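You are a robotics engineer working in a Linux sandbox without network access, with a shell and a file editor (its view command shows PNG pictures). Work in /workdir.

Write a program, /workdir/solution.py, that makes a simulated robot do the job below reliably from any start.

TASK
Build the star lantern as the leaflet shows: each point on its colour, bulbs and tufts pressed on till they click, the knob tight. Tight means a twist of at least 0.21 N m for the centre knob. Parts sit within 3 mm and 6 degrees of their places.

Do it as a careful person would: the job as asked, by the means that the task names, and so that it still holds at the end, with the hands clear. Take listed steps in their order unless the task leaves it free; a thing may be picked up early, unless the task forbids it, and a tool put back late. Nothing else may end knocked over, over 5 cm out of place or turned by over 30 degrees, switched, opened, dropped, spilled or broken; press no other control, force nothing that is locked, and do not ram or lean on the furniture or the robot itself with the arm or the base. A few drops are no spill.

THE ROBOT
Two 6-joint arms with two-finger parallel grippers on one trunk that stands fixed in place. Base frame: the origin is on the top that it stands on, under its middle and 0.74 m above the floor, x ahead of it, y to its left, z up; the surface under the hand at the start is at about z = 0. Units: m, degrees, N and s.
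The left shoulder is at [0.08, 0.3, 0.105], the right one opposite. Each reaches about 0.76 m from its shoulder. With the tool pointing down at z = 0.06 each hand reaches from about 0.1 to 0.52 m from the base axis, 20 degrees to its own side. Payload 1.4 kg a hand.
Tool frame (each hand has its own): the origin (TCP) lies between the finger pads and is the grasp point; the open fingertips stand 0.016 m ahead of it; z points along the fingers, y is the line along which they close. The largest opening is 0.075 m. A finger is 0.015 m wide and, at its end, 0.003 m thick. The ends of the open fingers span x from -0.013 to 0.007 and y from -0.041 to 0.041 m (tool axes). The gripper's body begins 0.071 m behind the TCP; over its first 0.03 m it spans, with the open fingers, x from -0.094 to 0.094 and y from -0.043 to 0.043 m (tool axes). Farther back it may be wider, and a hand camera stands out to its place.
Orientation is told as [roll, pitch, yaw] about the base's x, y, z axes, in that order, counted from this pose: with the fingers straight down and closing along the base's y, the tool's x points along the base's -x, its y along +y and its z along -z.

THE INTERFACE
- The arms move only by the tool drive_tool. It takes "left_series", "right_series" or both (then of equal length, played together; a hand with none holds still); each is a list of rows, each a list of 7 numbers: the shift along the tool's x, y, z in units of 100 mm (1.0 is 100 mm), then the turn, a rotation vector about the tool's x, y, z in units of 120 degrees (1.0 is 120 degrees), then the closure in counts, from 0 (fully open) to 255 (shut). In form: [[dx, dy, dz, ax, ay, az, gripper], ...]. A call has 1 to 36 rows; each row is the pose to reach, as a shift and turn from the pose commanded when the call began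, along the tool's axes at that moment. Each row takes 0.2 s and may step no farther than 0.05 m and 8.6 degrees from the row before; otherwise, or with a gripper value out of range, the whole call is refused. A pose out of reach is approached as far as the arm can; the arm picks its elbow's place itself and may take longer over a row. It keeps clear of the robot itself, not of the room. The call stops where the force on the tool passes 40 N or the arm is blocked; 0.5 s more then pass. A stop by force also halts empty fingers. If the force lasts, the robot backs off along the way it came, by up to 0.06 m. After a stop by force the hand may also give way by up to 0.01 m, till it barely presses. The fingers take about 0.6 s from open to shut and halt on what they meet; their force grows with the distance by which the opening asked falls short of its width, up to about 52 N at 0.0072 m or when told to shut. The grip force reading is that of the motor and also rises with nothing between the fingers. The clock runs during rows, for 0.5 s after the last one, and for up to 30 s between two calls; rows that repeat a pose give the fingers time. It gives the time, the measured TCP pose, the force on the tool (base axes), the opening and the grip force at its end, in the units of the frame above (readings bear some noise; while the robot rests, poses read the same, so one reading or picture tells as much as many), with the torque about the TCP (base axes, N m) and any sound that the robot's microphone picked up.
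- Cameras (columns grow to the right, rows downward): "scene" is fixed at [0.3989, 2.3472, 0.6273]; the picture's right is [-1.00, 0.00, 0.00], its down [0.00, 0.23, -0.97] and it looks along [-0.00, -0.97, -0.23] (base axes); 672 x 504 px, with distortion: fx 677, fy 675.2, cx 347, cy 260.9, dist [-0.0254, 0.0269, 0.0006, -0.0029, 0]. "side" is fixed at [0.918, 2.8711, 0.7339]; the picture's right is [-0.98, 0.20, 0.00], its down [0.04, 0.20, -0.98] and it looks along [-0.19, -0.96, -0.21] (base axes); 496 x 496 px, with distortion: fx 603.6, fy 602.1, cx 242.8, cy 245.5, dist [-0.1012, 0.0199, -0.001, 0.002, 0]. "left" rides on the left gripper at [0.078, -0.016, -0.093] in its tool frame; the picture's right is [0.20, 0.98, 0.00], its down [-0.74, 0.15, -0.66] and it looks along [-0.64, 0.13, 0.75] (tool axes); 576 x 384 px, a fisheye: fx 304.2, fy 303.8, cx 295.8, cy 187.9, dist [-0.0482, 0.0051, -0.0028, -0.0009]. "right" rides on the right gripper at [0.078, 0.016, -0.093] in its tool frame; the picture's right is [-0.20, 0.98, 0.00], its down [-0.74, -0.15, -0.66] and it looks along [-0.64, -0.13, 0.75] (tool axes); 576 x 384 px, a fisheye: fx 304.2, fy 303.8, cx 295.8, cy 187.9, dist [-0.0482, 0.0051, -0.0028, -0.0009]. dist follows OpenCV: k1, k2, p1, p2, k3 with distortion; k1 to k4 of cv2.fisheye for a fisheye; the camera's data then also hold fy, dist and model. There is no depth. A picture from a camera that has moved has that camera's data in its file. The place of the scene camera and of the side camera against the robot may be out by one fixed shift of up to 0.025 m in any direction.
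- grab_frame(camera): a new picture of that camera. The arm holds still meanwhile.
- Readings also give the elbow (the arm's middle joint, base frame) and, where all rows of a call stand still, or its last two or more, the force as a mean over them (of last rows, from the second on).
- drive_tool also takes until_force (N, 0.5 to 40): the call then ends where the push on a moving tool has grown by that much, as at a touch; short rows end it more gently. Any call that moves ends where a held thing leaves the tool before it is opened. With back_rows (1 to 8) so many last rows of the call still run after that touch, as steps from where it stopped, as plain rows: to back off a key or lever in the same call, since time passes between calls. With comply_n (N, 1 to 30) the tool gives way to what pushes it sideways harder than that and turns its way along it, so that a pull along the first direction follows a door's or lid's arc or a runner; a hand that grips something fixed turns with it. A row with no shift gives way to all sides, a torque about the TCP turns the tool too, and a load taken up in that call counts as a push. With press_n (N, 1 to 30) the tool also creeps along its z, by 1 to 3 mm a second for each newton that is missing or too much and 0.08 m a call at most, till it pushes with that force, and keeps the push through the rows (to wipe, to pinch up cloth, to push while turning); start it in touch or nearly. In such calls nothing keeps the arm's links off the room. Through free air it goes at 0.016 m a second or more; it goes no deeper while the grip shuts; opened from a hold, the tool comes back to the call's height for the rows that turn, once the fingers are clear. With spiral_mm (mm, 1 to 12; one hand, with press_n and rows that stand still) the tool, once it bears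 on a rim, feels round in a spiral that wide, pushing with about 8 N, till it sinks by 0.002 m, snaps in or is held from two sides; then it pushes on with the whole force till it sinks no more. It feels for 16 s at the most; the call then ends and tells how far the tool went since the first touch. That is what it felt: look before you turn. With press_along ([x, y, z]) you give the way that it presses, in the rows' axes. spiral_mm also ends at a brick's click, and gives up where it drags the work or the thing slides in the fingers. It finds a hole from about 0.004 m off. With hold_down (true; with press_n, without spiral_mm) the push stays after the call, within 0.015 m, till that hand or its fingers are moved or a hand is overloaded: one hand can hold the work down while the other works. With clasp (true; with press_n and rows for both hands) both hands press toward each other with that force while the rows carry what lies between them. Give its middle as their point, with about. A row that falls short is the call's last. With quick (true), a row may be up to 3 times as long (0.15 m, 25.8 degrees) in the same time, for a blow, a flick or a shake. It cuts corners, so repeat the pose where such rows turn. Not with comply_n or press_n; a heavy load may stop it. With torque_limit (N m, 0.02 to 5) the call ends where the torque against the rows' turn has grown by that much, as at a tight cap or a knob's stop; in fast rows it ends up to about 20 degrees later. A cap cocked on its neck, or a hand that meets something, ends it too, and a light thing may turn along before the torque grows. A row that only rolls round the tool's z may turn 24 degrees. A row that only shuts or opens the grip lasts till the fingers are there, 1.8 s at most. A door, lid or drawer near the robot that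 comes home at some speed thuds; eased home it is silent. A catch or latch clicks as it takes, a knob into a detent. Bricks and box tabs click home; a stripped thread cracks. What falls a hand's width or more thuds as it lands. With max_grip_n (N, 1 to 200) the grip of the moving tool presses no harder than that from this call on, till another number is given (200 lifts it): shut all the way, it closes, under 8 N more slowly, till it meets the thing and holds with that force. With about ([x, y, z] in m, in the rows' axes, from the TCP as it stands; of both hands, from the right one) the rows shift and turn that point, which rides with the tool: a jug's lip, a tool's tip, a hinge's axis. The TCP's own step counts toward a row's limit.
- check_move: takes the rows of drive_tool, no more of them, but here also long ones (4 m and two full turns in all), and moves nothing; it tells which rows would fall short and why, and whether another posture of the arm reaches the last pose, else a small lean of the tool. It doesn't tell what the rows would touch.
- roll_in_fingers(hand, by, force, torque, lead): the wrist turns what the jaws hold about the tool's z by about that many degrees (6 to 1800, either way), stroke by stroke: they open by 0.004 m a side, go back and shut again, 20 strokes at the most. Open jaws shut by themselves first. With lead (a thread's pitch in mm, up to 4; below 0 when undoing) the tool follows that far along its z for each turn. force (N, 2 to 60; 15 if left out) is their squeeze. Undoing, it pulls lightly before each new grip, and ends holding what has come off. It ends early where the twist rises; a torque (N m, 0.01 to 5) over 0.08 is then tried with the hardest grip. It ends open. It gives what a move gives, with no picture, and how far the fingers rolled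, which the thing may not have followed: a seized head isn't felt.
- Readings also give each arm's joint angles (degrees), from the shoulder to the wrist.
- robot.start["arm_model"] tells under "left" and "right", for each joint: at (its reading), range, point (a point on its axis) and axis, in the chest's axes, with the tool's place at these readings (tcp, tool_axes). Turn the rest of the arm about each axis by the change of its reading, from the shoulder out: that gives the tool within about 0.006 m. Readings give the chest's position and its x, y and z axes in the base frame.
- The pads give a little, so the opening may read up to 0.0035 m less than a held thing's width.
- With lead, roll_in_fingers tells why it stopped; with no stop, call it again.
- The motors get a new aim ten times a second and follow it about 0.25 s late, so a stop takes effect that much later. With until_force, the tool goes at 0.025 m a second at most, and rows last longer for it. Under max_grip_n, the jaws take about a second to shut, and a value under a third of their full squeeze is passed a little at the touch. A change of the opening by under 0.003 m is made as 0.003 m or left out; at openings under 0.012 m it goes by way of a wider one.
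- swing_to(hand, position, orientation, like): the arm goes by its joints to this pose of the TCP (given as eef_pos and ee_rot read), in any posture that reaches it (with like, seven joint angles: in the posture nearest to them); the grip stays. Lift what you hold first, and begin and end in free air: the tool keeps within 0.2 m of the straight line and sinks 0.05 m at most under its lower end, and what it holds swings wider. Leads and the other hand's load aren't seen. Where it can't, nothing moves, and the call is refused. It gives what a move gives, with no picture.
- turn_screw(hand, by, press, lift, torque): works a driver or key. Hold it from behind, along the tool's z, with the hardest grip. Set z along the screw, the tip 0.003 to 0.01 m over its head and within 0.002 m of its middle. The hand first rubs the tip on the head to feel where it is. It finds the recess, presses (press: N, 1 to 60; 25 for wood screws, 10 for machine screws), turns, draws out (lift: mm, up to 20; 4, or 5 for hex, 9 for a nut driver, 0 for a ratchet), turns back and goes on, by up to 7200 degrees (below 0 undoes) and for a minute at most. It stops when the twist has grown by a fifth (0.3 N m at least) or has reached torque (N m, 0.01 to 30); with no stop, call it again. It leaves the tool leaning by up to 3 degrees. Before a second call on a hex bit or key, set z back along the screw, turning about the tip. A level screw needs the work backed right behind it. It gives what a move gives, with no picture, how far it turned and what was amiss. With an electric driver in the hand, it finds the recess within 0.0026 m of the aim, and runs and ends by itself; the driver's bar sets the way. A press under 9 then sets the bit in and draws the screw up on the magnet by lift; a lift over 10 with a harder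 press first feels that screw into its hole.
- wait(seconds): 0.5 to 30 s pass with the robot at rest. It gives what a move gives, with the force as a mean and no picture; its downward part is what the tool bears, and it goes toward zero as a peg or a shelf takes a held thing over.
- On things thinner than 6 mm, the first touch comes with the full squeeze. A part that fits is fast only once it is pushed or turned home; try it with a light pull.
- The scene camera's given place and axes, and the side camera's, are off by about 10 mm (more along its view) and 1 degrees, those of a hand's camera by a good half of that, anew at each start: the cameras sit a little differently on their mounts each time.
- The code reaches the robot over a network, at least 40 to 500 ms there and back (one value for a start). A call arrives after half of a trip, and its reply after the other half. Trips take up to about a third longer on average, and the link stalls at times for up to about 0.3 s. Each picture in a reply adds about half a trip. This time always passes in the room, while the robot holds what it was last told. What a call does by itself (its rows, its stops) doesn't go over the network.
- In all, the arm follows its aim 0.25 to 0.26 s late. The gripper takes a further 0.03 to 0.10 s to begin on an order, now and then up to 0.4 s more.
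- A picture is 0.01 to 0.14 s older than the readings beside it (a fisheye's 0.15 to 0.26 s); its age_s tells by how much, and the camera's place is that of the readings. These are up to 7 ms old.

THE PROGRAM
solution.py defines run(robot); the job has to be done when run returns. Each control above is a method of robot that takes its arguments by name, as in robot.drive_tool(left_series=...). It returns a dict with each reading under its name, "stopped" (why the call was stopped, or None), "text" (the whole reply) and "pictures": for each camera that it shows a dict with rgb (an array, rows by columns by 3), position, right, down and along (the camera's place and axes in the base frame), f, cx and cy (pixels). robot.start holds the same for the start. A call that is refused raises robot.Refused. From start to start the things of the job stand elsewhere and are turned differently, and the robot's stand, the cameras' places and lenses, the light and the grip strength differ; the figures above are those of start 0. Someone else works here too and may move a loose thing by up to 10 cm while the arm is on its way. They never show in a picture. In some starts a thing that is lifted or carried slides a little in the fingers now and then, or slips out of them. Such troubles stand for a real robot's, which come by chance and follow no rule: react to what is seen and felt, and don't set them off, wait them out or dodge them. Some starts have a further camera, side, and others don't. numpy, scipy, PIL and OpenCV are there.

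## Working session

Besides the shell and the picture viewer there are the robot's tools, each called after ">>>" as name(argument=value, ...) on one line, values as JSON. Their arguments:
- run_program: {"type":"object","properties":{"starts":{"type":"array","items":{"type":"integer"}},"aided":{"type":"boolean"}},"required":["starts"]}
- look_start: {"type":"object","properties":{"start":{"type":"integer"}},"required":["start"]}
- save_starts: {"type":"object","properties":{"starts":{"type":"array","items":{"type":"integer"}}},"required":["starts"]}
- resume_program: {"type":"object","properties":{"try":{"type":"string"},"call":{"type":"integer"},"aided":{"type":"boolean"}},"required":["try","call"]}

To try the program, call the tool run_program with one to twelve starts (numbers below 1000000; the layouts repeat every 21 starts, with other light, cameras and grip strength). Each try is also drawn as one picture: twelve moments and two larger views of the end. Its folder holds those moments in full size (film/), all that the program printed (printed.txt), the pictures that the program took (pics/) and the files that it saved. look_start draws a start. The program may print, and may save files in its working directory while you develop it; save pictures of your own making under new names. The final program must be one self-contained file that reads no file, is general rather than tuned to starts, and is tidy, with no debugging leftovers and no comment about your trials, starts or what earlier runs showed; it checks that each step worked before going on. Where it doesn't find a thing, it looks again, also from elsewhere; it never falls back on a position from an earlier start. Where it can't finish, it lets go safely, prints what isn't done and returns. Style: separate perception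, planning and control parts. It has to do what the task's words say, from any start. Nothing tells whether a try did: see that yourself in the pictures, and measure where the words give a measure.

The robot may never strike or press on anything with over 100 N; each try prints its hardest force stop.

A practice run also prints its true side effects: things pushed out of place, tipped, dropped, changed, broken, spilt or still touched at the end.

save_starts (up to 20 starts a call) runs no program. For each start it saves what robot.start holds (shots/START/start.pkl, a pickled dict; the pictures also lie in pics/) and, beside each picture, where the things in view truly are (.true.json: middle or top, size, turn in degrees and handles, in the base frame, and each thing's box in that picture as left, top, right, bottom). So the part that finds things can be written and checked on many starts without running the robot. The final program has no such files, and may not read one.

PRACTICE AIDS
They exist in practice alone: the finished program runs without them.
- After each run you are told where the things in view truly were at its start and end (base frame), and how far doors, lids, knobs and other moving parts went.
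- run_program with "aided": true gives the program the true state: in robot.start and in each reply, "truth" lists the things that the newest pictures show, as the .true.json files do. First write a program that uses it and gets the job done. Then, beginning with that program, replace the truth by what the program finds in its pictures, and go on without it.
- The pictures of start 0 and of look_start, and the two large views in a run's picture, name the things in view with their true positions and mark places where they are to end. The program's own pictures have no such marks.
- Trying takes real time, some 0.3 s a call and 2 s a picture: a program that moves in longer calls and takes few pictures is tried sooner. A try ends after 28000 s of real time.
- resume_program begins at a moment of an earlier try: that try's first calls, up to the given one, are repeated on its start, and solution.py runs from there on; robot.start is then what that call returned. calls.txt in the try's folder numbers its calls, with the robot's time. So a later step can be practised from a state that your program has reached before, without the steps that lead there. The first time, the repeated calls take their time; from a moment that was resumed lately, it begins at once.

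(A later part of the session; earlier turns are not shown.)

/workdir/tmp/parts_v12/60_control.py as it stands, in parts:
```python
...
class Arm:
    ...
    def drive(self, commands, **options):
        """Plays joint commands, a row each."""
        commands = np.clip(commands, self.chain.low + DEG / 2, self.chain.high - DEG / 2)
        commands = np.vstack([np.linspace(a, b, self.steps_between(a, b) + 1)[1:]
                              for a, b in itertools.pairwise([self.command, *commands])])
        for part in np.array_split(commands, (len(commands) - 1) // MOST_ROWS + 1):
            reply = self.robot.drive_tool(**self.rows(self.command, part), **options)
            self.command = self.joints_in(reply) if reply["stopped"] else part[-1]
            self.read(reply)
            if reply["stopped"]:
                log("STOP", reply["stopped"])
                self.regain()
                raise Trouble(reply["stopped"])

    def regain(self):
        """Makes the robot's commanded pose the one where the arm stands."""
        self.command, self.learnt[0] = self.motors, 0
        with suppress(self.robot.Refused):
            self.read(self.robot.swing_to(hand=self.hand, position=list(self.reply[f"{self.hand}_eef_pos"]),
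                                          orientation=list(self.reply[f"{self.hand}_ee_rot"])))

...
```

```bash
cd /workdir && sed -n 585,700p runs/061_start380/calls.txt | cut -c1-120 | paste - - - | column -t | cut -c1-150; ls runs/061_start380/pics | grep png | tail -12; cat parts/67_survey.py
```

```text
619_left.png
621_left.png
623_left.png
625_right.png
627_left.png
629_left.png
631_right.png
633_left.png
635_right.png
638_left.png
640_right.png
642_right.png


# =============================================================================
# Looking round
# =============================================================================

# How hard a picture of the frame may strain the estimate (chi squared) before the frame counts as moved, try by try.
MOST_STRAINS = (40, 60, 100)


class Survey:
    """Finds things by looking where the table has not been seen well yet."""

    def __init__(self, rig, area=AREA, fallen=False):
        self.rig, self.world, self.area, self.fallen = rig, rig.world, area, fallen
        self.cells = table_grid((area[0][1] - area[0][0]) / 28, area) + UP * 0.02
        self.seen = np.zeros(len(self.cells))
        self.views, self.doubts, self.most_strain = [], 0, np.inf

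    def take(self, arm):
        """Takes a picture; it also has to show the frame at its place, once that is known."""
        view, frame = arm.view(), self.rig.frame
        self.views = self.views[-23:] + [view]
        self.seen = np.maximum(self.seen, sight(self.world, view, self.world.camera(view), self.cells))
        if frame.pose is not None:
            fits = confirm(self.world, [view], frame)
            self.doubts = 0 if any(fit.good for fit in fits) else self.doubts + bool(fits)
            if self.doubts > 1 or any(fit.good and fit.strain > self.most_strain for fit in fits):
                raise Missing(frame)
        return view

    def interest(self):
        """How much each cell is worth a look: nothing behind the wall, under the frame or out of reach."""
        worth = ~taken([t for t in self.world.standing() if t.kind == "leaflet" or t.kind == "frame" and not self.fallen], self.cells)
        worth &= np.hypot(self.cells[:, 0] - 0.06, np.abs(self.cells[:, 1]) - 0.3) < 0.85
        if self.rig.leaflet.pose is not None:
            worth &= apply(inverse(self.rig.leaflet.pose), self.cells)[:, 0] < 0.2
        centre = (0.4, 0.1) if self.rig.frame.pose is None else self.rig.frame.pose[:2, 3]
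        return worth * np.clip((0.7 - np.linalg.norm(self.cells[:, :2] - centre, axis=1)) / 0.2, 0.05, 1)

    def explore(self, arms):
        """Takes the one picture that shows the most that is new."""
        offers, interest = [], self.interest()
        for arm in arms:
            angles, cameras = lookouts(self.rig.room(arm, SEARCH_FLOOR), self.rig.rng)
            gains = (sight(self.world, self.rig.samples[arm.hand], cameras[:250], self.cells) - self.seen).clip(0) @ interest
            gains /= effort(arm.angles, angles[:250])
            offers.append((gains.max(initial=0), arm, angles[np.argsort(-gains)]))
        _, arm, choices = max(offers, key=lambda offer: offer[0])
        with suppress(Trouble):
            self.rig.go(arm, choices, SEARCH_FLOOR)
        return self.take(arm)

    def find_frame(self, arms, tries):
        """Looks for the frame in one picture after another."""
        for view in self.views[::-1] + [None] * tries:
            if find(self.world, [view or self.explore(arms)], [self.rig.frame], self.area):
                return True
            if view is None and (self.interest() @ (self.seen > 0.2)) > 0.9 * self.interest().sum():
                self.seen *= 0.3
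        return False

    def find_again(self, thing):
        """Finds a thing anew in all the pictures together; it keeps its place if they do not bear out another."""
        before = self.world.snapshot()
        self.world.forget(thing)
        if not find(self.world, self.views, [thing], self.area):
            self.world.restore(before)

    def knocked_away(self):
        """Gives up the places of loose parts that several pictures do not show there; returns those parts."""
        gone, before = [], self.world.snapshot()
        for thing in self.world.standing():
            if thing.name in SEATS and thing.seat is None:
                self.world.loosen(thing, 2 * NUDGE)
                fits = confirm(self.world, self.views[-8:], thing)
                gone += [thing] * (len(fits) > 1 and not any(fit.good for fit in fits))
        self.world.restore(before)
        for thing in gone:
            self.world.forget(thing)
        log("!! knocked away", [thing.name for thing in gone])
        return gone

    def find_things(self, things, arms, batches):
        """Looks for things, with more pictures for as long as one is missing; also for others that a fall has hit."""
        sought = list(things)
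        for count in batches:
            for _ in range(count):
                self.explore(arms)
            sought += [thing for thing in self.knocked_away() if thing not in sought] if self.fallen else []
            for name in dict.fromkeys(thing.name for thing in sought):
                missing = [thing for thing in sought if thing.name == name and thing.pose is None]
                find(self.world, self.views, missing, self.area, self.fallen)
                for thing in missing:
                    if self.fallen and thing.pose is not None:
                        self.inspect(thing, arms)
            if all(thing.pose is not None for thing in things):
                return True
            self.seen *= 0.5
        return False

    def inspect(self, thing, arms):
        """Looks at a thing from close by and from several sides, and finds it anew in those pictures alone."""
        rig, views = self.rig, []
        for _ in range(4):
            eyes = [self.world.camera(view)[:3, 3] for view in views]
            offers = [(*close_ups(self.world, rig.room(arm), rig.samples[arm.hand], thing, eyes, rig.rng), arm) for arm in arms]
            choices, _, arm = max(offers, key=lambda offer: offer[1].max(initial=0))
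            with suppress(Trouble):
                rig.go(arm, choices)
            views.append(self.take(arm))
        area = apply(thing.pose, thing.shape.corners).mean(0)[:2, None] + np.array([-1, 1]) * (0.025 + thing.shape.radius / 2)
        self.world.forget(thing)
        log_views(self.world, views, thing, area)
        find(self.world, views, [thing], area, fallen=True)

    def calibrate(self, arm, count):
        """Learns an arm's errors from pictures of the frame taken in different postures."""
        for _ in range(count):
            with suppress(Trouble):
                self.rig.face(arm, self.rig.frame, self.rig.samples[arm.hand])
            self.take(arm)
        with suppress(Trouble):
            self.rig.park(arm, SEARCH_FLOOR)


def place_block(rig):
    """The block lies under the row of bulbs that stand in it."""
    row = np.array([thing.pose[:3, 3] for thing in rig.world.standing() if in_block(thing)])
    if len(row) > 1 and (rig.block.pose is None or not taken([rig.block], row).all()):
        direction = np.linalg.svd(row - row.mean(0))[2][0]
        rig.world.put(rig.block, flat_pose(*row.mean(0)[:2], bearing(direction)), np.zeros(6))


def find_all(rig, survey):
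    world, arms = rig.world, list(rig.arms.values())
    if not survey.find_frame(arms, 24):
        raise Trouble("the frame is not to be seen")
    if not survey.find_things([rig.leaflet], arms, (0, 1, 2, 3, 6, 12)):
        raise Trouble("the leaflet is not to be seen")
    for count, arm in itertools.product((4, 2), arms):
        survey.calibrate(arm, count)
        survey.find_again(rig.leaflet)
    survey.find_things([thing for thing in world.things if thing.name in SEATS], arms, (9, 5, 5, 5, 5))
    place_block(rig)
    for thing in world.things:
        thing.home = None if thing.pose is None else thing.pose[:3, 3]


def look_round(rig):
    """Calibrates both arms and finds all things; begins anew if the frame is moved meanwhile."""
    survey = Survey(rig)
    for arm in rig.arms.values():
        rig.samples[arm.hand] = survey.take(arm)
        rig.world.fit_mount(rig.samples[arm.hand])
    for arm in rig.arms.values():
        arm.travel([arm.angles, PARKED])
    for most_strain in MOST_STRAINS:
        blank, survey.most_strain = rig.world.snapshot(), most_strain
        with suppress(Missing):
            return find_all(rig, survey)
        log("!! frame moved in survey")
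        for arm in rig.arms.values():
            with suppress(Trouble):
                rig.park(arm, SEARCH_FLOOR)
        rig.world.restore(blank)
        survey = Survey(rig)
    return find_all(rig, survey)


def look_for(rig, things, near=None):
    """Finds things of one kind anew: first round a place, then on the whole table."""
    arms = list(rig.arms.values())
    for area in ([near[:2, None] + [-0.17, 0.17]] if near is not None else []) + [AREA]:
        survey = Survey(rig, area, fallen=True)
        if things[0] is rig.frame:
            found = survey.find_frame(arms, 10)
            if found:
                survey.calibrate(rig.arms[survey.views[-1].hand], 2)
        else:
            found = survey.find_things(things, arms, (12, 8, 8) if area is AREA else (4, 4))
        if found:
            break
    if things[0].kind == "bulb":
        place_block(rig)
    if all(thing.pose is None for thing in things):
        raise Trouble(f"the {things[0].name} is not to be seen")bash: column: command not found
```

```bash
cd /workdir && cat parts/65_rig.py; cat src/devkit.py
```

```text
PARKED = np.array([0, -35, 105, 70, 0, 0]) * DEG
TRAVEL_FLOOR, SEARCH_FLOOR, LANTERN_HEIGHT = 0.02, 0.07, 0.085
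NUDGE = np.array([MM, MM, 0, 0, 0, 0.5 * DEG])


def parked(arm):
    return np.abs(arm.angles - PARKED).max() < 12 * DEG


class Rig:
    """Both arms among the things: moves that keep clear, and looks that keep the world up to date."""

    def __init__(self, robot, world):
        self.robot, self.world = robot, world
        self.arms = {hand: Arm(robot, hand, world) for hand in CHAINS}
        self.frame, self.leaflet, self.block = map(world.one, ("frame", "leaflet", "block"))
        self.rng = np.random.default_rng(0)
        self.samples, self.view = {}, None

    def other(self, arm):
        return next(other for other in self.arms.values() if other is not arm)

    def held(self, arm):
        return next((thing for thing in self.world.things if thing.holder == arm.hand), None)

    def room(self, arm, floor=TRAVEL_FLOOR):
        other, held = self.other(arm), self.held(arm)
        if self.frame.pose is None and self.frame.mounted:
            floor = LANTERN_HEIGHT
        balls = whole_arm(other.chain, other.angles, other.opening)
        return Room(self.world, arm.hand, arm.opening, balls, held and load_balls(held, held.pose), floor=floor)

    def go(self, arm, choices, floor=TRAVEL_FLOOR):
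        """Takes the arm to the first of these joint values that it gets to."""
        room = self.room(arm, floor)
        for angles in choices[:4]:
            route = room.route(arm.angles, angles, self.rng)
            if route is not None and arm.travel(route):
                return
        raise Trouble("there is no free way for the arm")

    def hover(self, arm, tool):
        """Takes the hand to a little above a tool pose."""
        angles, margins = arm.calibration.solve(np.array([shifted(tool, UP * h) for h in (0.04, 0.025, 0.012, 0)]))
        angles = angles[(margins > DEG) & (self.room(arm).body_gap(angles) > 0)]
        self.go(arm, angles[np.argsort(straightness(angles), kind="stable")])

    def face(self, arm, thing, sample):
        """Turns the arm's camera on a thing; sample is a view by it with the hand as it is."""
        self.go(arm, lookouts_on(self.world, self.room(arm, SEARCH_FLOOR), sample, arm.angles, thing, self.rng), SEARCH_FLOOR)

    def look(self, arm, *things):
        """Takes a picture and fits these things and the lantern in it; returns the fits of the first one's landmarks."""
        self.view = arm.view()
        landmarks = [t for t in self.frame.landmarks if t.pose is not None and expected(self.world, self.view, t)]
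        fits = {thing: track(self.world, self.view, thing) for thing in dict.fromkeys((*landmarks, *things))}
        return [fits[thing] for thing in things[0].landmarks if thing in fits]

    def sees(self, arm, *things):
        """Whether a new picture bears out the first of these things."""
        return any(fit.good for fit in self.look(arm, *things))

    def watch(self, arm, *things):
        """Looks at the work in hand, and gives it up if two pictures show that the first of these things has gone."""
        for _ in range(2):
            if max((fit.match for fit in self.look(arm, *things) if fit.count > 20), default=1) > 0.35:
                return
        raise Missing(things[0])

    def verify(self, arm, thing, *others):
        """Makes sure that a thing is where it is thought to be, if need be from elsewhere; returns whether the arm has stayed."""
        for attempt in range(4):
            if attempt > 1:
                self.face(arm, thing, self.view)
            self.world.loosen(thing, NUDGE / 2 if thing is self.frame and not attempt else 4 * NUDGE)
            if self.sees(arm, thing, *others):
                return attempt < 2
        raise Missing(thing)

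    def approach(self, arm, tool, thing, *others):
        """Takes the hand over the pose tool() and makes sure of the thing there."""
        self.hover(arm, tool())
        if not self.verify(arm, thing, *others):
            self.hover(arm, tool())

    def park(self, arm, floor=TRAVEL_FLOOR):
        if not parked(arm):
            self.go(arm, [PARKED] * 3, floor)

    def rooms_for(self, thing, opening=None, spare=SPARE, yielding=()):
        """Each arm's room for handling a thing while the other arm is parked; yielding things may be pushed aside."""
        opening, ignore = opening or approach_opening(thing), (thing, *yielding)
        return {hand: Room(self.world, hand, opening, whole_arm(self.other(arm).chain, PARKED, 0), ignore=ignore, spare=spare)
                for hand, arm in self.arms.items()}
import sys,os,pickle,time,traceback; sys.path[:0]=['/workdir/tmp','/workdir/src']
from lantern import *
import lantern, lay
np.set_printoptions(precision=2,suppress=True,linewidth=190)
KIND={'star frame':'frame','lantern bulb':'bulb','tinsel tuft':'tuft','centre knob':'knob','centre rosette':'rosette'}
SHOW6=np.array([1000]*3+[1/DEG]*3)
def start_no(): return int(os.getcwd().split('start')[-1].split('_')[0])
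def tpose(t):
    a=np.radians(t['yaw']); c=np.array(t['centre']); n=t['name']
    if n=='star frame': return flat_pose(c[0],c[1],a+np.pi/2)@pose([-.0065,0,0])
    P=flat_pose(c[0],c[1],a,max(t['foot_top_z'][0],0))
    return P@pose([-.0191,0,0]) if 'point' in n else P
def true_things(s):
    out=[]
    for t in lay.things(s%21):
        n=t['name']
        if 'point' in n: c=n.split()[0]; th=Thing('point',point_shape(c),c)
        elif n in KIND: th=Thing(KIND[n],globals()[KIND[n]+'_shape']())
        else: continue
        th.true=tpose(t); out.append(th)
    return out
def true_world(s):
    T=true_things(s); W=World(T+[Thing('leaflet',leaflet_shape()),Thing('block',block_shape())])
    for t in T: W.put(t,t.true,np.array([1,1,.2,.002*1000,.002*1000,10*(not t.shape.round)])*MM)
    fr=[t for t in T if t.kind=='frame'][0]; W.put(W.things[-2],fr.true@pose([.19,0,0]),np.zeros(6))
    b=np.array([t.true[:3,3] for t in T if t.kind=='bulb']).reshape(-1,3)
    if len(b)>1: d=b[0]-b[1]; W.put(W.things[-1],flat_pose(*b.mean(0)[:2],bearing(d)),np.zeros(6))
    return W
VERB=[2]; RAW=[]; QUIET=[0]; CALLS=[0]
def _v(self):
    r=self.robot.grab_frame(camera=self.hand); d=r["pictures"][self.hand]; v=self.state(Picture(d))
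    v.no=CALLS[0]; RAW.append((self.hand,d,v.motors,v.lag,v.opening)); v.raw=RAW[-1]; del RAW[:-3]; watch(r.get('truth')); TR[0]=r.get('truth'); return v
Arm.view=_v
TRUTH={}
def watch(truth):
    if isinstance(truth,dict): truth=truth.get('things',[])
    for t in truth or []:
        n=t['name']; c=np.array(t['centre']); old=TRUTH.setdefault(n,[])
        if all(np.linalg.norm(c-o)>.008 for o in old):
            if old and (t['foot_top_z'][0]<.008 or t['tilt']>12) and (len(old)>=5 or n.split()[1] not in('bulb','tuft')): print('   TRUTH',n,t['centre'],t['yaw'],'tilt',t['tilt'],t['foot_top_z'])
            old.append(c)
def compare(W,s):
    T=true_things(s); fr=W.things[0]; A=[t for t in T if t.kind=='frame'][0].true@inverse(fr.pose); out=[]
    for t in W.things:
        if t.kind in('frame','block'): continue
        if t.pose is None: out.append(t.name+' MISSING'); continue
        if t.kind=='leaflet': rel=inverse(fr.pose)@t.pose; out.append(f'leaflet {rel[:2,3]} {yaw_of(rel)/DEG:.0f}'); continue
        e=min([np.linalg.norm((A@t.pose-u.true)[:2,3])*1000 for u in T if u.name==t.name]+[999]); out.append(f'{t.name[:4]} {e:.0f}')
    print('SURVEY',', '.join(out))
def log(*a,level=1):
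    if level<=VERB[0]: print(' '*2*level+' '.join(f'{x:.2f}' if isinstance(x,float) and abs(x)>.1 else f'{x:.4f}' if isinstance(x,float) else str(x) for x in a),f'@{CALLS[0]}' if str(a[0])[:2] in('==','!!') else '')
def log_seat(arm,thing,seat,tag='seat'):
    p=arm.tool@thing.pose if thing.holder else thing.pose; R=turn(2,bearing(arm.tool[:3,1])-np.pi/2) if arm else np.eye(3); d=difference(p,seat)
    print(f'  {tag} {thing.kind}',both(R.T)@d*SHOW6*[1,1,1,1,1,not thing.shape.round])
class Counting:
    def __init__(s,robot): s._r=robot; s.start=robot.start; s.Refused=robot.Refused
    def __getattr__(s,k):
        f=getattr(s._r,k)
        def g(**kw):
            CALLS[0]+=1; r=f(**kw)
            for l in r['text'].splitlines():
                if l.startswith('heard'): print('   ',l,f'@{CALLS[0]}')
            return r
        return g
def checkpoint(B):
    rig=B.rig; rb=rig.robot; rig.robot=None
    rig.view=None
    for a in rig.arms.values(): a.robot=None
    for v in rig.samples.values(): v.picture.__dict__.pop('colours',None); v.picture.image=v.picture.image[:,:,:1].astype(np.uint8); v.raw=None
    pickle.dump((B,CALLS[0]),open(f'ck{CALLS[0]}.pkl','wb')); rig.robot=rb
    for a in rig.arms.values(): a.robot=rb
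    print(f'checkpoint {CALLS[0]} left {len(B.steps)} cpu {time.process_time():.0f}')
def restore(robot,path):
    B,CALLS[0]=pickle.load(open(path,'rb')); B.rig.robot=rb=Counting(robot)
    for a in B.rig.arms.values(): a.robot=rb
    reshape(B.world)
    return B
def reshape(W):
    for t,u in zip(W.things,kit()): t.shape=u.shape; t.handle=getattr(t,'handle',t.kind)
def begin(robot):
    if robot.start['t']>0: return restore(robot,open('/workdir/tmp/resume.txt').read().strip())
    B=Builder(Rig(Counting(robot),World(kit()))); look_round(B.rig); compare(B.world,start_no()); checkpoint(B); return B
def overlay(view,fit,text):
    im=cv2.resize(np.asarray(view.raw[1]['rgb'])[:,:,::-1],None,fx=3,fy=3,interpolation=cv2.INTER_CUBIC)
    px=getattr(fit,'pixels',view.picture.project(apply(fit.pose,fit.shape.corners)))
    for u in px: cv2.circle(im,(int((u[0]*3+1)*16),int((u[1]*3+1)*16)),20,(255,0,255),-1,cv2.LINE_AA,4)
    c=(px.min(0)+px.max(0))/2*3; h=max(np.ptp(px,axis=0).max()*3*.7,110); M=np.array([[-190/h,0,190+c[0]*190/h],[0,-190/h,190+c[1]*190/h]])
    im=cv2.warpAffine(cv2.GaussianBlur(im,(0,0),max(h/500,.3)),M,(380,380)); cv2.putText(im,text,(3,14),0,.45,(0,255,255),1); return im
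SHOW=[lambda thing,fit: not fit.good]
def log_fit(world,view,thing,fit):
    if QUIET[0]: return
    if VERB[0]>=2 or not fit.good: print(f'   fit #{view.no} {thing.name} good{int(fit.good)} m{fit.match:.2f} t{fit.tint:.2f} n{fit.count} s{fit.strain:.0f}',fit.twist*SHOW6)
    n=f'{view.no:04d}_{thing.name.replace(" ","")}'
    if not fit.good: pickle.dump((world,view.raw,world.things.index(thing)),open(f'case_{n}.pkl','wb'))
    if SHOW[0](thing,fit): cv2.imwrite(f'fit_{n}.png',overlay(view,fit,f'{view.no} {thing.name} m{fit.match:.2f} t{fit.tint:.2f} n{fit.count}'))
_find=lantern.find
OFFERS=[None]
def log_offers(offers): OFFERS[0]=offers
lantern.log_offers=log_offers
TR=[None]
def log_views(world,views,thing,area): pickle.dump((world,[v.raw for v in views],world.things.index(thing),area,TR[0]),open(f'insp_{CALLS[0]:04d}.pkl','wb'))
lantern.log_views=log_views
def _f(world,views,things,area=AREA,fallen=False):
    QUIET[0]=1; miss=[t for t in things if t.pose is None]; t0=time.process_time(); r=_find(world,views,things,area,fallen); QUIET[0]=0
    if miss: print('   find',things[0].name,len(views),'views',[np.r_[t.pose[:3,3]*1000,lean_of(t.pose)/DEG].round() for t in miss if t.pose is not None] if fallen else '',r,np.array(sorted([o[0] for o in OFFERS[0]])[::-1][:len(miss)+2]),f'{time.process_time()-t0:.0f}s')
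    return r
def log_move(arm,before,at,sense):
    free=sys._getframe(2).f_code.co_name
    held=[t.kind for t in arm.world.things if t.holder==arm.hand]
    with open('moves.pkl','ab') as f: pickle.dump((CALLS[0],arm.hand,held,free,before,at,arm.angles,sense,arm.command,arm.motors,arm.learnt.copy()),f)
lantern.log_move=log_move
lantern.find=_f; lantern.log=log; lantern.log_fit=log_fit; lantern.log_seat=log_seat; lantern.log_step=checkpoint
def whole(robot):
    B=begin(robot)
    try: B.build(); print('DONE')
    except (Trouble,robot.Refused) as e: print('GIVE UP',e,B.steps)
    B.let_go()
def main(robot,body):
    out=sys.stdout; sys.stdout=open('log.txt','w',buffering=1)
    try: body(robot)
    except Exception: traceback.print_exc(file=sys.stdout); print(traceback.format_exc()[-300:],file=out)
    sys.stdout=out
DROP=[False]; DRNG=np.random.default_rng(5); LAST=[None]
_rows=Arm.rows; _drive=Arm.drive
def _r(self,start,commands):
    out=_rows(self,start,commands); rows=out[self.hand+'_series']
    if DROP[0] is True and len(rows)>7 and any(t.holder==self.hand for t in self.world.things) and sys._getframe(4).f_code.co_name=="travel":
        k=int(DRNG.integers(0,len(rows)-5)); c=closure_for(self.opening+.008)
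        for r in rows[k:]: r[6]=c
        print('   DROP at row',k,'of',len(rows),self.chain.tool(commands[min(k+2,len(rows)-1)])[:3,3]); DROP[0]='done'
    return out
def _d(self,commands,**kw):
    _drive(self,commands,**kw)
    if DROP[0]=='done':
        DROP[0]=False; self.fingers(0); raise Trouble('dropped on purpose')

def survey_only(robot):
    ALL=[]; v0=Arm.view
    def v(self):
        r=v0(self); ALL.append(r.raw); return r
    Arm.view=v
    try: begin(robot); print('DONE')
    finally: pickle.dump(ALL,open('survey.pkl','wb'))
```

```bash
cd /workdir && sed -n 590,720p runs/061_start380/calls.txt | sed 's/ s / /; s/drive_tool/d/; s/swing_to/SW/; s/grab_frame/G/' | cut -c1-60 | paste - - - - - - ; cat parts/60_control.py
```

```text
590 996.8 G	591 1000.7 d	592 1000.7 G	593 1022.6 d	594 1024.0 d	595 1025.0 SW
596 1032.0 d	597 1034.2 d	598 1034.9 SW	599 1035.7 d	600 1036.5 SW	601 1037.7 d
602 1040.0 d	603 1041.2 d	604 1042.5 d	605 1054.2 d	606 1055.0 SW	607 1055.9 d
608 1056.7 SW	609 1057.5 d	610 1058.2 SW	611 1059.4 d	612 1060.7 d	613 1061.9 d
614 1063.3 d	615 1074.5 d	616 1075.3 SW	617 1076.1 d	618 1076.9 SW	619 1077.7 d
620 1078.4 SW	621 1079.6 d	622 1081.0 d	623 1082.1 d	624 1083.5 d	625 1085.5 d
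626 1086.2 SW	627 1087.0 d	628 1087.8 SW	629 1088.6 d	630 1089.3 SW	631 1090.5 d
632 1091.8 d	633 1093.0 d	634 1094.4 d	635 1096.0 d	636 1096.8 SW	637 1097.6 d
638 1098.3 SW	639 1099.1 d	640 1099.9 SW	641 1101.0 d	642 1102.4 d	643 1103.6 d
644 1104.9 d	645 1106.6 d	646 1107.4 SW	647 1108.2 d	648 1109.0 SW	649 1109.8 d
650 1110.5 SW	651 1111.7 d	652 1113.0 d	653 1114.2 d	654 1115.6 d	655 1117.3 d
656 1118.1 SW	657 1118.9 d	658 1119.6 SW	659 1120.4 d	660 1121.2 SW	661 1122.3 d
662 1123.7 d	663 1124.9 d	664 1126.2 d	665 1128.0 d	666 1128.7 SW	667 1129.5 d
668 1130.3 SW	669 1131.2 d	670 1131.9 SW	671 1133.1 d	672 1134.4 d	673 1135.6 d
674 1137.0 d	675 1138.5 d	676 1139.3 SW	677 1140.1 d	678 1140.9 SW	679 1141.7 d
680 1142.4 SW	681 1143.6 d	682 1145.0 d	683 1146.1 d	684 1147.5 d	685 1149.1 d
686 1149.8 SW	687 1150.6 d	688 1151.4 SW	689 1152.2 d	690 1153.0 SW	691 1154.1 d
692 1155.5 d	693 1156.6 d	694 1158.0 d	695 1159.7 d	696 1160.5 SW	697 1161.3 d
698 1162.1 SW	699 1162.9 d	700 1163.7 SW	701 1164.8 d	702 1166.2 d	703 1167.3 d
704 1168.7 d	705 1170.4 d	706 1171.2 SW	707 1172.0 d	708 1172.8 SW	709 1173.6 d
710 1174.3 SW	711 1175.5 d	712 1176.8 d	713 1178.0 d	714 1179.3 d	715 1181.1 d
716 1181.9 SW	717 1182.7 d	718 1183.4 SW	719 1184.2 d	720 1185.0 SW	


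# =============================================================================
# Control
# =============================================================================

FRICTION = np.array([0.35, 0.24, 0.53, 0.65, 0.75, 0.75]) * DEG
FRICTION_PER_LOAD = np.array([0, 0.138, 0.08, 0.27, 0.28, 0]) * DEG
SAG = np.array([0, 0.06, 0.02, 0.025, 0, 0])
AIM_SCATTER = np.array([0.4, 0.6, 0.8, 0.5, 0.3, 0.3]) * DEG
OPENINGS, CLOSURES = (0, 0.008, 0.016, 0.028, 0.04, 0.057, 0.075), (255, 230, 200, 160, 120, 60, 0)
ROW_SHIFT, ROW_TURN, MOST_ROWS = 0.046, 8 * DEG, 36


class Trouble(Exception):
    """A step did not go as planned; doubted is a thing that has to be looked for anew."""

    def __init__(self, text, doubted=None):
        super().__init__(text)
        self.doubted = doubted


class Missing(Trouble):
    """A thing is not where it was."""

    def __init__(self, thing):
        super().__init__(f"the {thing.name} is not where it was", thing)


def friction(weight):
    """How far a joint's command has to lead before the joint moves."""
    return FRICTION + FRICTION_PER_LOAD * np.abs(weight)


def straightness(angles):
    """By how much the elbow is too straight for the arm to stand still."""
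    return np.maximum(STRAIGHT - angles[:, 2], 0)


def closure_for(opening):
    return float(np.interp(opening, OPENINGS, CLOSURES))


class Arm:
    """Drives one arm by its joints, with the friction and the give of each allowed for."""

    def __init__(self, robot, hand, world):
        self.robot, self.hand, self.world = robot, hand, world
        self.calibration, self.chain = world.arms[hand], CHAINS[hand]
        self.command = self.joints_in(robot.start)
        self.links = self.command - give(-gravity(self.chain, self.command))
        self.closure, self.clicks = 0, 0
        self.learnt = np.zeros((3, 6))
        self.read(robot.start)

    def joints_in(self, reply):
        rot = Rotation.from_euler("xyz", reply[f"{self.hand}_ee_rot"], degrees=True).as_matrix() @ DOWN
        return self.chain.solve(pose(reply[f"{self.hand}_eef_pos"], rot))[0]

    def read(self, reply):
        """Takes in a reply; a link stays where it was for as long as the slack of its joint allows."""
        self.reply, self.motors, self.opening = reply, self.joints_in(reply), reply[f"{self.hand}_opening"]
        self.clicks += any(line.startswith("heard:") and ("snap" in line or "click" in line) for line in reply["text"].splitlines())
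        weight, lead = gravity(self.chain, self.motors), self.command - self.motors
        limit = np.maximum(friction(weight), np.abs(lead) - AIM_SCATTER)
        most, least = (give(STIFFNESS * np.clip(lead + s * AIM_SCATTER, -limit, limit) - weight) for s in (1, -1))
        self.links = np.clip(self.links, self.motors - most, self.motors - least)
        self.world.follow(self.hand, self.motors)

    @property
    def angles(self):
        return self.motors + self.calibration.lead(self.motors - self.links)

    @property
    def tool(self):
        return self.calibration.tool(self.angles)

    def state(self, picture=None):
        return View(self.hand, picture, self.motors, self.motors - self.links, self.opening)

    def view(self):
        return self.state(Picture(self.robot.grab_frame(camera=self.hand)["pictures"][self.hand]))

    def twist_about(self, point):
        """The torque on the tool about the upright axis through a point."""
        force, torque = (self.reply[f"{self.hand}_wrist_{name}"] for name in ("force", "torque"))
        return torque[2] + np.cross(self.tool[:3, 3] - point, force)[2]

    def rows(self, start, commands):
        """The rows of one call that lead from the command start through these commands."""
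        moves = inverse(self.chain.tool(start)) @ self.chain.tool(np.array(commands))
        turns = Rotation.from_matrix(moves[:, :3, :3]).as_rotvec() / (120 * DEG)
        return {f"{self.hand}_series": np.c_[moves[:, :3, 3] * 10, turns, np.full(len(moves), self.closure)].tolist()}

    def steps_between(self, a, b, speed=1.0):
        """How many rows it takes from one set of joint values to another."""
        tools = self.chain.tool(np.linspace(a, b, 9))
        steps = np.array([difference(p, q) for p, q in itertools.pairwise(tools)]).reshape(-1, 2, 3)
        return int((8 * np.linalg.norm(steps, axis=2) / (ROW_SHIFT, ROW_TURN)).max() / speed) + 1

    def drive(self, commands, **options):
        """Plays joint commands, a row each."""
        commands = np.clip(commands, self.chain.low + DEG / 2, self.chain.high - DEG / 2)
        commands = np.vstack([np.linspace(a, b, self.steps_between(a, b) + 1)[1:]
                              for a, b in itertools.pairwise([self.command, *commands])])
        for part in np.array_split(commands, (len(commands) - 1) // MOST_ROWS + 1):
            reply = self.robot.drive_tool(**self.rows(self.command, part), **options)
            self.command = self.joints_in(reply) if reply["stopped"] else part[-1]
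            self.read(reply)
            if reply["stopped"]:
                log("STOP", reply["stopped"])
                self.regain()
                raise Trouble(reply["stopped"])

    def regain(self):
        """Makes the robot's commanded pose the one where the arm stands."""
        self.command, self.learnt[0] = self.motors, 0
        with suppress(self.robot.Refused):
            self.read(self.robot.swing_to(hand=self.hand, position=list(self.reply[f"{self.hand}_eef_pos"]),
                                          orientation=list(self.reply[f"{self.hand}_ee_rot"])))

    def command_for(self, angles, sense=0, load=0.0):
        """The command that brings the links to angles, each moving in its sense, against a load on the joints."""
        weight = gravity(self.chain, angles)
        lead = sense * friction(weight) + self.learnt[sense, range(6)] + (load - SAG * weight) / STIFFNESS
        return angles - self.calibration.lead(give(STIFFNESS * lead - weight)) + lead

    def follow(self, path, hold=2, load=lambda angles: 0.0):
        """Carries the links through path, a row for each of its points; returns the sense of their last steps."""
        at, commands = self.angles, []
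        for angles in path:
            sense = np.where(np.abs(angles - at) > 0.02 * DEG, np.sign(angles - at), 0).astype(int)
            at = np.where(sense, angles, at)
            commands.append(self.command_for(at, sense, load(at)))
        before = self.angles  # dev
        sluggish = min(self.angles[2], np.min(path, axis=0)[2]) < STRETCHED
        self.drive(commands + commands[-1:] * (hold + 4 * sluggish))
        log_move(self, before, at, sense)
        return sense

    def travel(self, waypoints, speed=0.8):
        """Goes by way of these joint values; returns whether the robot has let the arm get about as far as the last."""
        self.learnt[0] = 0
        self.follow(np.vstack([np.linspace(a, b, self.steps_between(a, b, speed) + 1)[1:] for a, b in itertools.pairwise(waypoints)]))
        held_back = np.any(np.abs(self.command - self.motors) > friction(gravity(self.chain, self.motors)) + 2.5 * DEG)
        astray = np.linalg.norm(difference(self.calibration.tool(waypoints[-1]), self.tool)[:3])
        if held_back or astray > 0.006:
            log("SHORT", held_back, astray * 1000, self.angles[2] / DEG, (self.command - self.motors) / DEG)
            self.regain()
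        return np.abs(self.angles - waypoints[-1]).max() < 12 * DEG

    def line(self, goal):
        """Moves the tool straight to a pose."""
        start = self.tool
        twist = difference(goal, start)
        count = int(max(np.linalg.norm(twist[:3]) / 0.008, np.linalg.norm(twist[3:]) / (4 * DEG))) + 2
        self.follow(self.calibration.solve(np.array([nudged(start, twist * s) for s in np.arange(1, count + 1) / count]))[0])

    def aim(self, point, goal, with_yaw=False):
        """Joint values at which a point of the tool lies as in the tool pose goal, by shoulder and wrist alone."""
        angles, target = self.angles, apply(goal, point[None])[0]
        axes, joints = ([0, 1, 2, 5], [1, 3, 4, 5]) if with_yaw else ([0, 1, 2], [1, 3, 4])
        for _ in range(3):
            tool = self.calibration.tool(angles)
            miss = np.r_[target - apply(tool, point[None])[0], difference(goal, tool)[3:]]
            slopes = self.chain.jacobian(angles, apply(self.chain.tool(angles), point[None])[0])
            angles[joints] += np.linalg.solve(slopes[axes][:, joints], miss[axes])
        return angles

    def miss(self, point, goal, with_yaw=False):
        """How far off its goal the point would come down by the shoulder alone."""
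        step = (self.aim(point, goal, with_yaw) - self.angles)[3:]
        slopes = self.chain.jacobian(self.angles, apply(self.chain.tool(self.angles), point[None])[0])[:, 3:]
        return np.linalg.norm(np.r_[slopes[:2] @ step, with_yaw * 0.05 * slopes[5] @ step])

    def settle(self, point, goal, tolerance, with_yaw=False):
        """Trims the wrist until the shoulder alone will bring the point down on its goal; learns what each joint needs."""
        for _ in range(14):
            if self.miss(point, goal, with_yaw) < tolerance:
                return
            step = (self.aim(point, goal, with_yaw) - self.angles) * [0, 0, 0, 1, 1, 1]
            step[np.abs(step) * [0, 0, 0, 0.22, 0.17, 0.07] < tolerance / 2] = 0
            before = self.angles  # dev
            target = self.angles + 0.85 * step
            sense = self.follow([target])
            error = np.where(sense, 0.2 * np.clip(target - self.angles, -0.6 * DEG, 0.6 * DEG), 0.7 * (target - self.angles))
            self.learnt[sense, range(6)] = np.clip(self.learnt[sense, range(6)] + error, -2 * DEG, 2 * DEG)
            log("trim", step[3:] / DEG, (self.angles - before) / DEG, self.learnt[:, 2:5].ravel() / DEG, level=2)

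    def dip(self, shoulder, rows=3):
        """Turns the shoulder alone to an angle."""
        self.follow(np.linspace(self.angles, self.angles + (shoulder - self.angles[1]) * np.eye(6)[1], rows + 1)[1:])

    def lower(self, point, goal, tolerance):
        """Dips a point of the tool to its height in the tool pose goal, aiming deeper by what it has fallen short."""
        short = 0.0
        for _ in range(3):
            self.dip(self.aim(point, shifted(goal, -UP * short))[1])
            above = apply(self.tool - goal, point[None])[0, 2]
            if above < tolerance:
                return
            short += min(above - tolerance / 2, 0.005)

    def pressing(self, point, force):
        """The joint torques, by posture, with which a point of the tool pushes straight down."""
        return lambda angles: -force * self.chain.jacobian(angles, apply(self.chain.tool(angles), point[None])[0])[2]

    def push(self, point, goal, force, **options):
        """Pushes down with a point of the tool, where the tool pose goal has it. A stop only ends the push."""
        angles = self.aim(point, goal)
        with suppress(Trouble):
            self.drive([self.command_for(angles, 0, self.pressing(point, force)(angles))] * 3, **options)

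    def rise(self, height):
        """Lifts the tool straight up, by as much of a height as the arm can."""
        tools = np.array([shifted(self.tool, UP * height * share) for share in (1, 0.75, 0.5, 0.25)])
        angles, margins = self.calibration.solve(tools)
        self.line(tools[np.lexsort((straightness(angles), margins <= 0))[0]])

    def rest(self):
        self.drive([self.command_for(self.angles)] * 3)

    def fingers(self, opening, **options):
        """Sets the fingers while the links stay where they are."""
        self.closure = closure_for(opening)
        self.drive([self.command_for(self.angles)] * 6, **options)
```

```bash
cd /workdir && cp solution.py tmp/final_061.py && python build.py dev && cat parts/50_room.py && sed -n 1,150p parts/55_grips.py
```

```text
# =============================================================================
# Planning: free room and routes
# =============================================================================

# Balls that fill one finger, row by row: z, first and last x, distance from the pad, radius (mm).
FINGER_ROWS = ((11.5, -6, 6, 1.5, 2.5), (6, -10, 5, 2, 3), (-1, -16, 4, 3, 3.5), (-9, -22, 3, 4, 4.5),
               (-19, -29, 1, 6, 6.5), (-31, -38, -1, 9, 9), (-45, -48, -4, 12, 11.5), (-63, -80, -5, 14, 14))
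JOINT_EFFORT = np.array([2, 2, 1.5, 1, 0.7, 0.5])
SPARE = 3 * MM


def hand_balls(side, opening, coarse=False):
    """Balls (x, y, z, radius) that fill the hand, in the tool's axes."""
    balls = [(x, s * (opening / MM / 2 + y), z, r) for z, back, front, y, r in FINGER_ROWS for s in (-1, 1)
             for x in np.linspace(back, front, int((front - back) / (1.6 * r)) + 2)]
    if coarse:
        balls = [(-10, 0, -20, 55), (-50, 0, -55, 60)]
    balls += [(x, y, -84, 24) for x in (-72, -44, -12) for y in (-24, 24)]
    balls += [(-44, 0, -125, 33), (-44, 0, -165, 35), (79, -16 * side, -94, 19), (50, -10 * side, -112, 18), (12, 0, -120, 20)]
    return np.array(balls) * MM


def load_balls(thing, held):
    """Small balls on the underside and the corners of a thing that has the pose held in the tool's axes."""
    points = apply(held, np.vstack([cover_of(thing.shape.corners), thing.shape.corners[::3]]))
    return np.c_[points, np.zeros(len(points))]


def arm_balls(chain, angles, carried):
    """Centres and radii of the balls that the tool carries, followed by those of the arm."""
    places, rots = chain.links(angles)
    motor = rots[3][..., 0] * 0.06
    arm = [places[3], places[3] + motor, places[3] - motor] + [places[1] + (places[2] - places[1]) * s for s in (1, 0.66, 0.33, 0)]
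    centres = np.concatenate([apply(pose(places[4], rots[5]), carried[:, :3]), np.stack(arm, -2)], -2)
    return centres, np.r_[carried[:, 3], 0.04, 0.035, 0.035, 0.045, 0.04, 0.04, 0.05]


def whole_arm(chain, angles, opening):
    """Centres and radii of balls that roughly fill an arm from its foot to its fingers."""
    centres, radii = arm_balls(chain, angles, hand_balls(chain.side, opening, coarse=True))
    shoulder, elbow = chain.links(angles)[0][:2]
    upper = np.vstack([np.linspace(chain.base * [1, 1, 0], shoulder, 3), np.linspace(shoulder, elbow, 6)[1:-1]])
    return np.vstack([centres, upper]), np.r_[radii, np.full(len(upper), 0.038)]


def from_segment(points, a, b):
    a, b = np.asarray(a, float)[..., None, :], np.asarray(b, float)[..., None, :]
    share = np.clip(((points - a) * (b - a)).sum(-1) / ((b - a) ** 2).sum(-1), 0, 1)
    return np.linalg.norm(points - a - share[..., None] * (b - a), axis=-1)


class Room:
    """The room that one arm has among the things, the other arm and the robot's body.

    The arm keeps above floor, and near the trunk for as long as the wall is not found.
    A grip has to leave a gap of spare to all things.
    """

    ENOUGH, NEAR = 0.035, np.array([0.39, 0.43])

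    def __init__(self, world, hand, opening, other, load=None, ignore=(), floor=0.0, spare=SPARE):
        self.arm, self.other, self.floor, self.spare = world.arms[hand], other, floor, spare
        self.walled = any(thing.kind == "leaflet" and thing.pose is None for thing in world.things)
        self.carried = hand_balls(self.arm.chain.side, opening)
        self.laden, self.margin = load is not None, 0.022 if load is None else 0.017
        if self.laden:
            self.carried = np.vstack([self.carried, load])
        self.obstacles = [(thing.shape, thing.pose) for thing in world.standing() if thing not in ignore]

    def body_gap(self, angles):
        """The distance from the robot's own body, by a rough model of it."""
        chain = self.arm.chain
        centres, radii = arm_balls(chain, angles, self.carried)
        places = chain.links(angles)[0]
        own = np.minimum(from_segment(centres, chain.base * [1, 1, 0], chain.base) - 0.045,
                         from_segment(centres, places[0], places[1]) - 0.042)
        own[..., -4:] = 1
        plates = np.linalg.norm((np.abs(centres * [1, chain.side, 1] - [0.06, 0.3, 0]) - [0.035, 0.1, 0.02]).clip(0), axis=-1)
        mast = np.minimum(from_segment(centres, (-0.007, 0, 0), (-0.007, 0, 0.055)) - 0.05,
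                          from_segment(centres, (0, 0, 0.05), (-0.18, 0, 0.6)) - 0.028)
        return (np.minimum(np.minimum(own, plates), mast) - radii).min(-1)

    def gap(self, angles):
        """The distance from the table, the things and the other arm, up to ENOUGH."""
        centres, radii = arm_balls(self.arm.chain, angles, self.carried)
        points, radii = apply(self.arm.base, centres.reshape(-1, 3)), np.tile(radii, len(centres))
        gaps = np.minimum(points[:, 2] - radii - self.floor, self.ENOUGH)
        if self.walled:
            gaps = np.minimum(gaps, (self.NEAR - np.abs(points[:, :2])).min(1) - radii)
        for shape, place in self.obstacles:
            near = np.flatnonzero(np.linalg.norm(points - place[:3, 3], axis=1) < shape.extent + radii + self.ENOUGH)
            local = apply(inverse(place), points[near])
            low = local[:, 2] < shape.height + radii[near] + self.ENOUGH
            near, local = near[low], local[low]
            for faces in shape.faces if len(near) else ():
                gaps[near] = np.minimum(gaps[near], (local @ faces[:, :3].T + faces[:, 3]).max(1) - radii[near])
        for centre, radius in zip(*self.other):
            gaps = np.minimum(gaps, np.linalg.norm(points - centre, axis=1) - radii - radius - 0.02)
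        return gaps.reshape(len(centres), -1).min(1)

    def clearance(self, angles):
        return np.minimum(self.gap(angles), self.body_gap(angles))

    def any_nodes(self, start, goal, spread, rng):
        """Joint values scattered round the straight way."""
        chain = self.arm.chain
        nodes = start + (goal - start) * rng.uniform(-0.2, 1.2, (400, 1)).clip(0, 1)
        nodes += rng.normal(0, spread, (400, 6)) * rng.uniform(0.3, 1, (400, 1)) * [0.6, 1, 1, 1, 1, 1]
        return np.clip(nodes, np.maximum(chain.low + 6 * DEG, [-9, -9, 28 * DEG, -9, -1.2, -9]),
                       np.minimum(chain.high - 6 * DEG, [9, 9, 9, 9, 1.2, 9]))

    def level_nodes(self, start, goal, rng):
        """Joint values round the straight way at which the tool leans as at the goal, and is not much higher."""
        chain = self.arm.chain
        ends, tools = chain.tool(np.array([start, goal])), chain.tool(self.any_nodes(start, goal, 0.4, rng).repeat(3, 0))
        tools[:, 2, 3] = rng.uniform(ends[:, 2, 3].min(), ends[:, 2, 3].max() + 0.06, len(tools))
        tools[:, :3, :3] = turn(2, bearing(tools[:, :3, 1]) - bearing(ends[1, :3, 1])) @ ends[1, :3, :3]
        nodes, margins = chain.solve(tools)
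        return nodes[margins > 2 * DEG]

    def route(self, start, goal, rng):
        """Joint waypoints of a short free way from start to goal, or None. A load stays level if it can."""
        ends = np.array([start, goal])
        slack, ups = self.clearance(ends) - 0.002, self.arm.chain.tool(ends)[:, 2, :3]

        def free(a, b, lean):
            steps = np.linspace(a, b, int(np.abs(a - b).max() / (2 * DEG)) + 2)
            if np.linalg.norm(self.arm.chain.tool(steps)[:, 2, :3] - ups[1], axis=1).max() > np.linalg.norm(ups[0] - ups[1]) + lean:
                return False
            relief = slack + 0.06 * np.abs(steps[:, None] - ends).max(2)
            return np.all(self.clearance(steps) > np.minimum(relief.min(1), self.margin))

        for spread, lean in [(None, 10 * DEG), (None, 20 * DEG)] * self.laden + [(0.25, np.inf), (0.5, np.inf), (0.8, np.inf)]:
            if free(start, goal, lean):
                return ends
            nodes = self.any_nodes(start, goal, spread, rng) if spread else self.level_nodes(start, goal, rng)
            nodes = np.vstack([ends, nodes[self.clearance(nodes) > self.margin + 0.005][:120]])
            way = shortest_way(nodes, partial(free, lean=lean))
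            if way is not None:
                return way
        return None


def shortest_way(nodes, free):
    """The shortest chain of joint values from the first node to the second whose every step is free; or None."""
    lengths = np.linalg.norm((nodes[:, None] - nodes) * JOINT_EFFORT, axis=2) ** 1.1 + 0.1
    proven = set()
    for _ in range(120):
        before = dijkstra(lengths, indices=1, return_predecessors=True)[1]
        way = [0]
        while way[-1] != 1 and before[way[-1]] >= 0:
            way.append(before[way[-1]])
        if way[-1] != 1:
            break
        for a, b in sorted(set(itertools.pairwise(way)) - proven):
            if not free(nodes[a], nodes[b]):
                lengths[a, b] = lengths[b, a] = 0
                break
            proven.add((a, b))
        else:
            return nodes[way]
    return None


# =============================================================================
# Planning: grips
# =============================================================================

# How each kind is held: height of the fingertips on it, its width there (mm), and the squeeze (N).
# A point that lies on its side can also be held by its top wall, from rim to lid.
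GRIPS = {"bulb": (13.0, 18.0, 30), "point": (50.0, 15.7, 50), "rosette": (8.0, 27.7, 40),
         "knob": (3.5, 29.8, 50), "tuft": (6.0, 27.0, 30), "frame": (62.0, 7.5, 25), "wall": (-12.0, POINT_TOP, 12)}
FINGERTIPS = np.array([FINGER["tip"], FINGER["tip_back"]]) * [MM, 0, MM]
PAD, HEEL = np.array([0, 0, 9 * MM]), np.array([[-92 * MM, 0, -53 * MM]])
PITCHES = np.arange(-150, 151, 5) * DEG


def grip_pose(kind, heading, pitch):
    """The tool's pose in the axes of a part that it holds."""
    rot = tool_turn(heading, pitch)
    place = -rot @ PAD
    place[..., 2] = GRIPS[kind][0] * MM - (rot @ FINGERTIPS.T)[..., 2, :].min(-1)
    return pose(place, rot)


def above_table(tool):
    """A tool pose, raised if its fingertips would touch the table."""
    return shifted(tool, UP * max(3 * MM - apply(tool, FINGERTIPS)[:, 2].min(), 0))


def squeezed(held):
    """A part's pose in the tool's axes once the pads have drawn its axis between them."""
    axis = held[:3, 2]
    held = pose(PAD, Rotation.from_rotvec(np.cross(axis, unit(axis * [1, 0, 1]))).as_matrix()) @ pose(-PAD) @ held
    return shifted(held, [0, -held[1, 3], 0])


def tipped(thing):
    return lean_of(thing.pose) > 30 * DEG


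def upside_down(thing):
    return thing.kind == "point" and lean_of(thing.pose) > 120 * DEG


def approach_opening(thing, handle=None):
    """How far the fingers open for a thing; less for the handle of a fallen one, which may lie close to others."""
    handle = handle or thing.handle
    return (GRIPS[handle][1] + (11 if tipped(thing) and not thing.holder and handle != "wall" else 18)) * MM


def walls_of(point):
    """The poses of a fallen point's walls, from the lowest to the highest."""
    return sorted((point.pose @ wall for wall in WALLS), key=lambda wall: wall[2, 0])


def rise_of(kind):
    """How far the hand comes straight down on a part."""
    return 0.06 if kind == "point" else 0.04


def pitch_of(tools):
    return np.arctan2(-tools[..., 2, 0], -tools[..., 2, 2])


def tool_costs(room, tools, rise):
    """How awkward it is for one arm to come down by rise on each tool pose; inf where it fails."""
    low, low_margin = room.arm.solve(shifted(tools, UP * 0.008))
    high, high_margin = room.arm.solve(shifted(tools, UP * rise))
    margin = np.minimum(low_margin, high_margin)
    costs = np.full(margin.shape, np.inf)
    ok = margin > np.interp(room.spare, (0, SPARE), (1, 2.5)) * DEG
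    if ok.any():
        gap = np.minimum(room.gap(low[ok]), room.gap(high[ok]) - 0.004)
        body = np.minimum(room.body_gap(low[ok]), room.body_gap(high[ok]))
        cost = ((pitch_of(tools[ok]) - 10 * DEG) / (35 * DEG)) ** 2
        cost += (low[ok][:, 4] / (45 * DEG)) ** 2 + (low[ok][:, 5] / (130 * DEG)) ** 2
        cost += ((STRETCHED - np.minimum(low, high)[ok][:, 2]).clip(0) / (10 * DEG)) ** 2
        cost += 3 * np.exp(-margin[ok] / (4 * DEG)) + 12 * np.exp(-gap / 0.004) + 8 * np.exp(-body / 0.014)
        costs[ok] = np.where((gap > room.spare) & (body > 0), cost, np.inf)
    return costs


def hold_costs(room, tools, rise):
    """The same for a hand that grips: its fingers have to close level, and it must not lean onto the table."""
    ok = (np.abs(tools[..., 2, 1]) < 0.18) & (np.abs(pitch_of(tools) - 12 * DEG) < 56 * DEG)
    ok[ok] = apply(tools[ok], HEEL)[:, 0, 2] > 2 * MM
    costs = np.full(ok.shape, np.inf)
    costs[ok] = tool_costs(room, tools[ok], rise)
    return costs


def fouling(kind):
    """Extra costs, by pitch, of grips in which the fingers lean into the broad top round a part's handle."""
    return (kind in RESTING) * ((PITCHES - PITCHES.clip(-45 * DEG, 90 * DEG)) / (2.5 * DEG)) ** 2


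def grip_costs(room, kind, places, rise=None):
    """The cost of each grip (pitch by heading) on a part at each place."""
    tools = places[..., None, None, :, :] @ grip_pose(kind, HEADINGS, PITCHES[:, None])
    return hold_costs(room, tools, rise or rise_of(kind)) + fouling(kind)[:, None]


def too_slanted(kind, pitch):
    """Whether a kind has to be pressed on, and the wrist cannot do so at that pitch."""
    return (kind in PRESSED) & (np.abs(pitch - 12 * DEG) > 36 * DEG)


def with_first_turn(kind, costs):
    """Costs by heading at a seat; the knob also needs the headings of its first turn."""
    return np.max([np.roll(costs, k, -1) for k in range(4 if kind == "knob" else 1)], axis=0)


def staging_spots(world, thing, rest):
    """Places between the things at which one of them can be set down in a rest, and the turns in which it fits at each."""
    cells = table_grid(0.045, zip(world.homes.min(0)[:2], world.homes.max(0)[:2]))
    cells = cells[over_cloud(cells, world.homes, 0.02)]
    places = pose(cells[:, None]) @ TURNS @ rest
    points = apply(pose(cells[:, None]) @ TURNS, cover_of(apply(rest, thing.shape.corners))).reshape(-1, 3)
    blocked = taken(world.standing(but=thing), points, 0.02) | (np.hypot(*points.T[:2]) < 0.08)
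    blocked |= np.all(np.abs(np.abs(points[:, :2]) - [0.06, 0.3]) < [0.07, 0.125], axis=1)
    fits = ~blocked.reshape(len(cells), len(HEADINGS), -1).any(2)
    return places[fits.any(1)], fits[fits.any(1)]


def lying_rests(thing):
    """The rests of a thing on its side, first the one that is most like its present pose."""
    return sorted((rest for rest in thing.shape.rests if abs(rest[2, 2]) < 0.5), key=lambda rest: -rest[2, :3] @ thing.pose[2, :3])


@dataclass(eq=False)
class Transfer:
    """One carry of a part: the hand, its grip in the part's axes, and the staging place unless it goes to its seat."""

    hand: str
    handle: str
    pitch: float
    grip: np.ndarray
    staging: np.ndarray | None
    cost: float


@dataclass
class Stroke:
    """How a hand turns the knob: from a heading, clockwise by sweep."""

    hand: str
    pitch: float
    heading: float
    sweep: float
```

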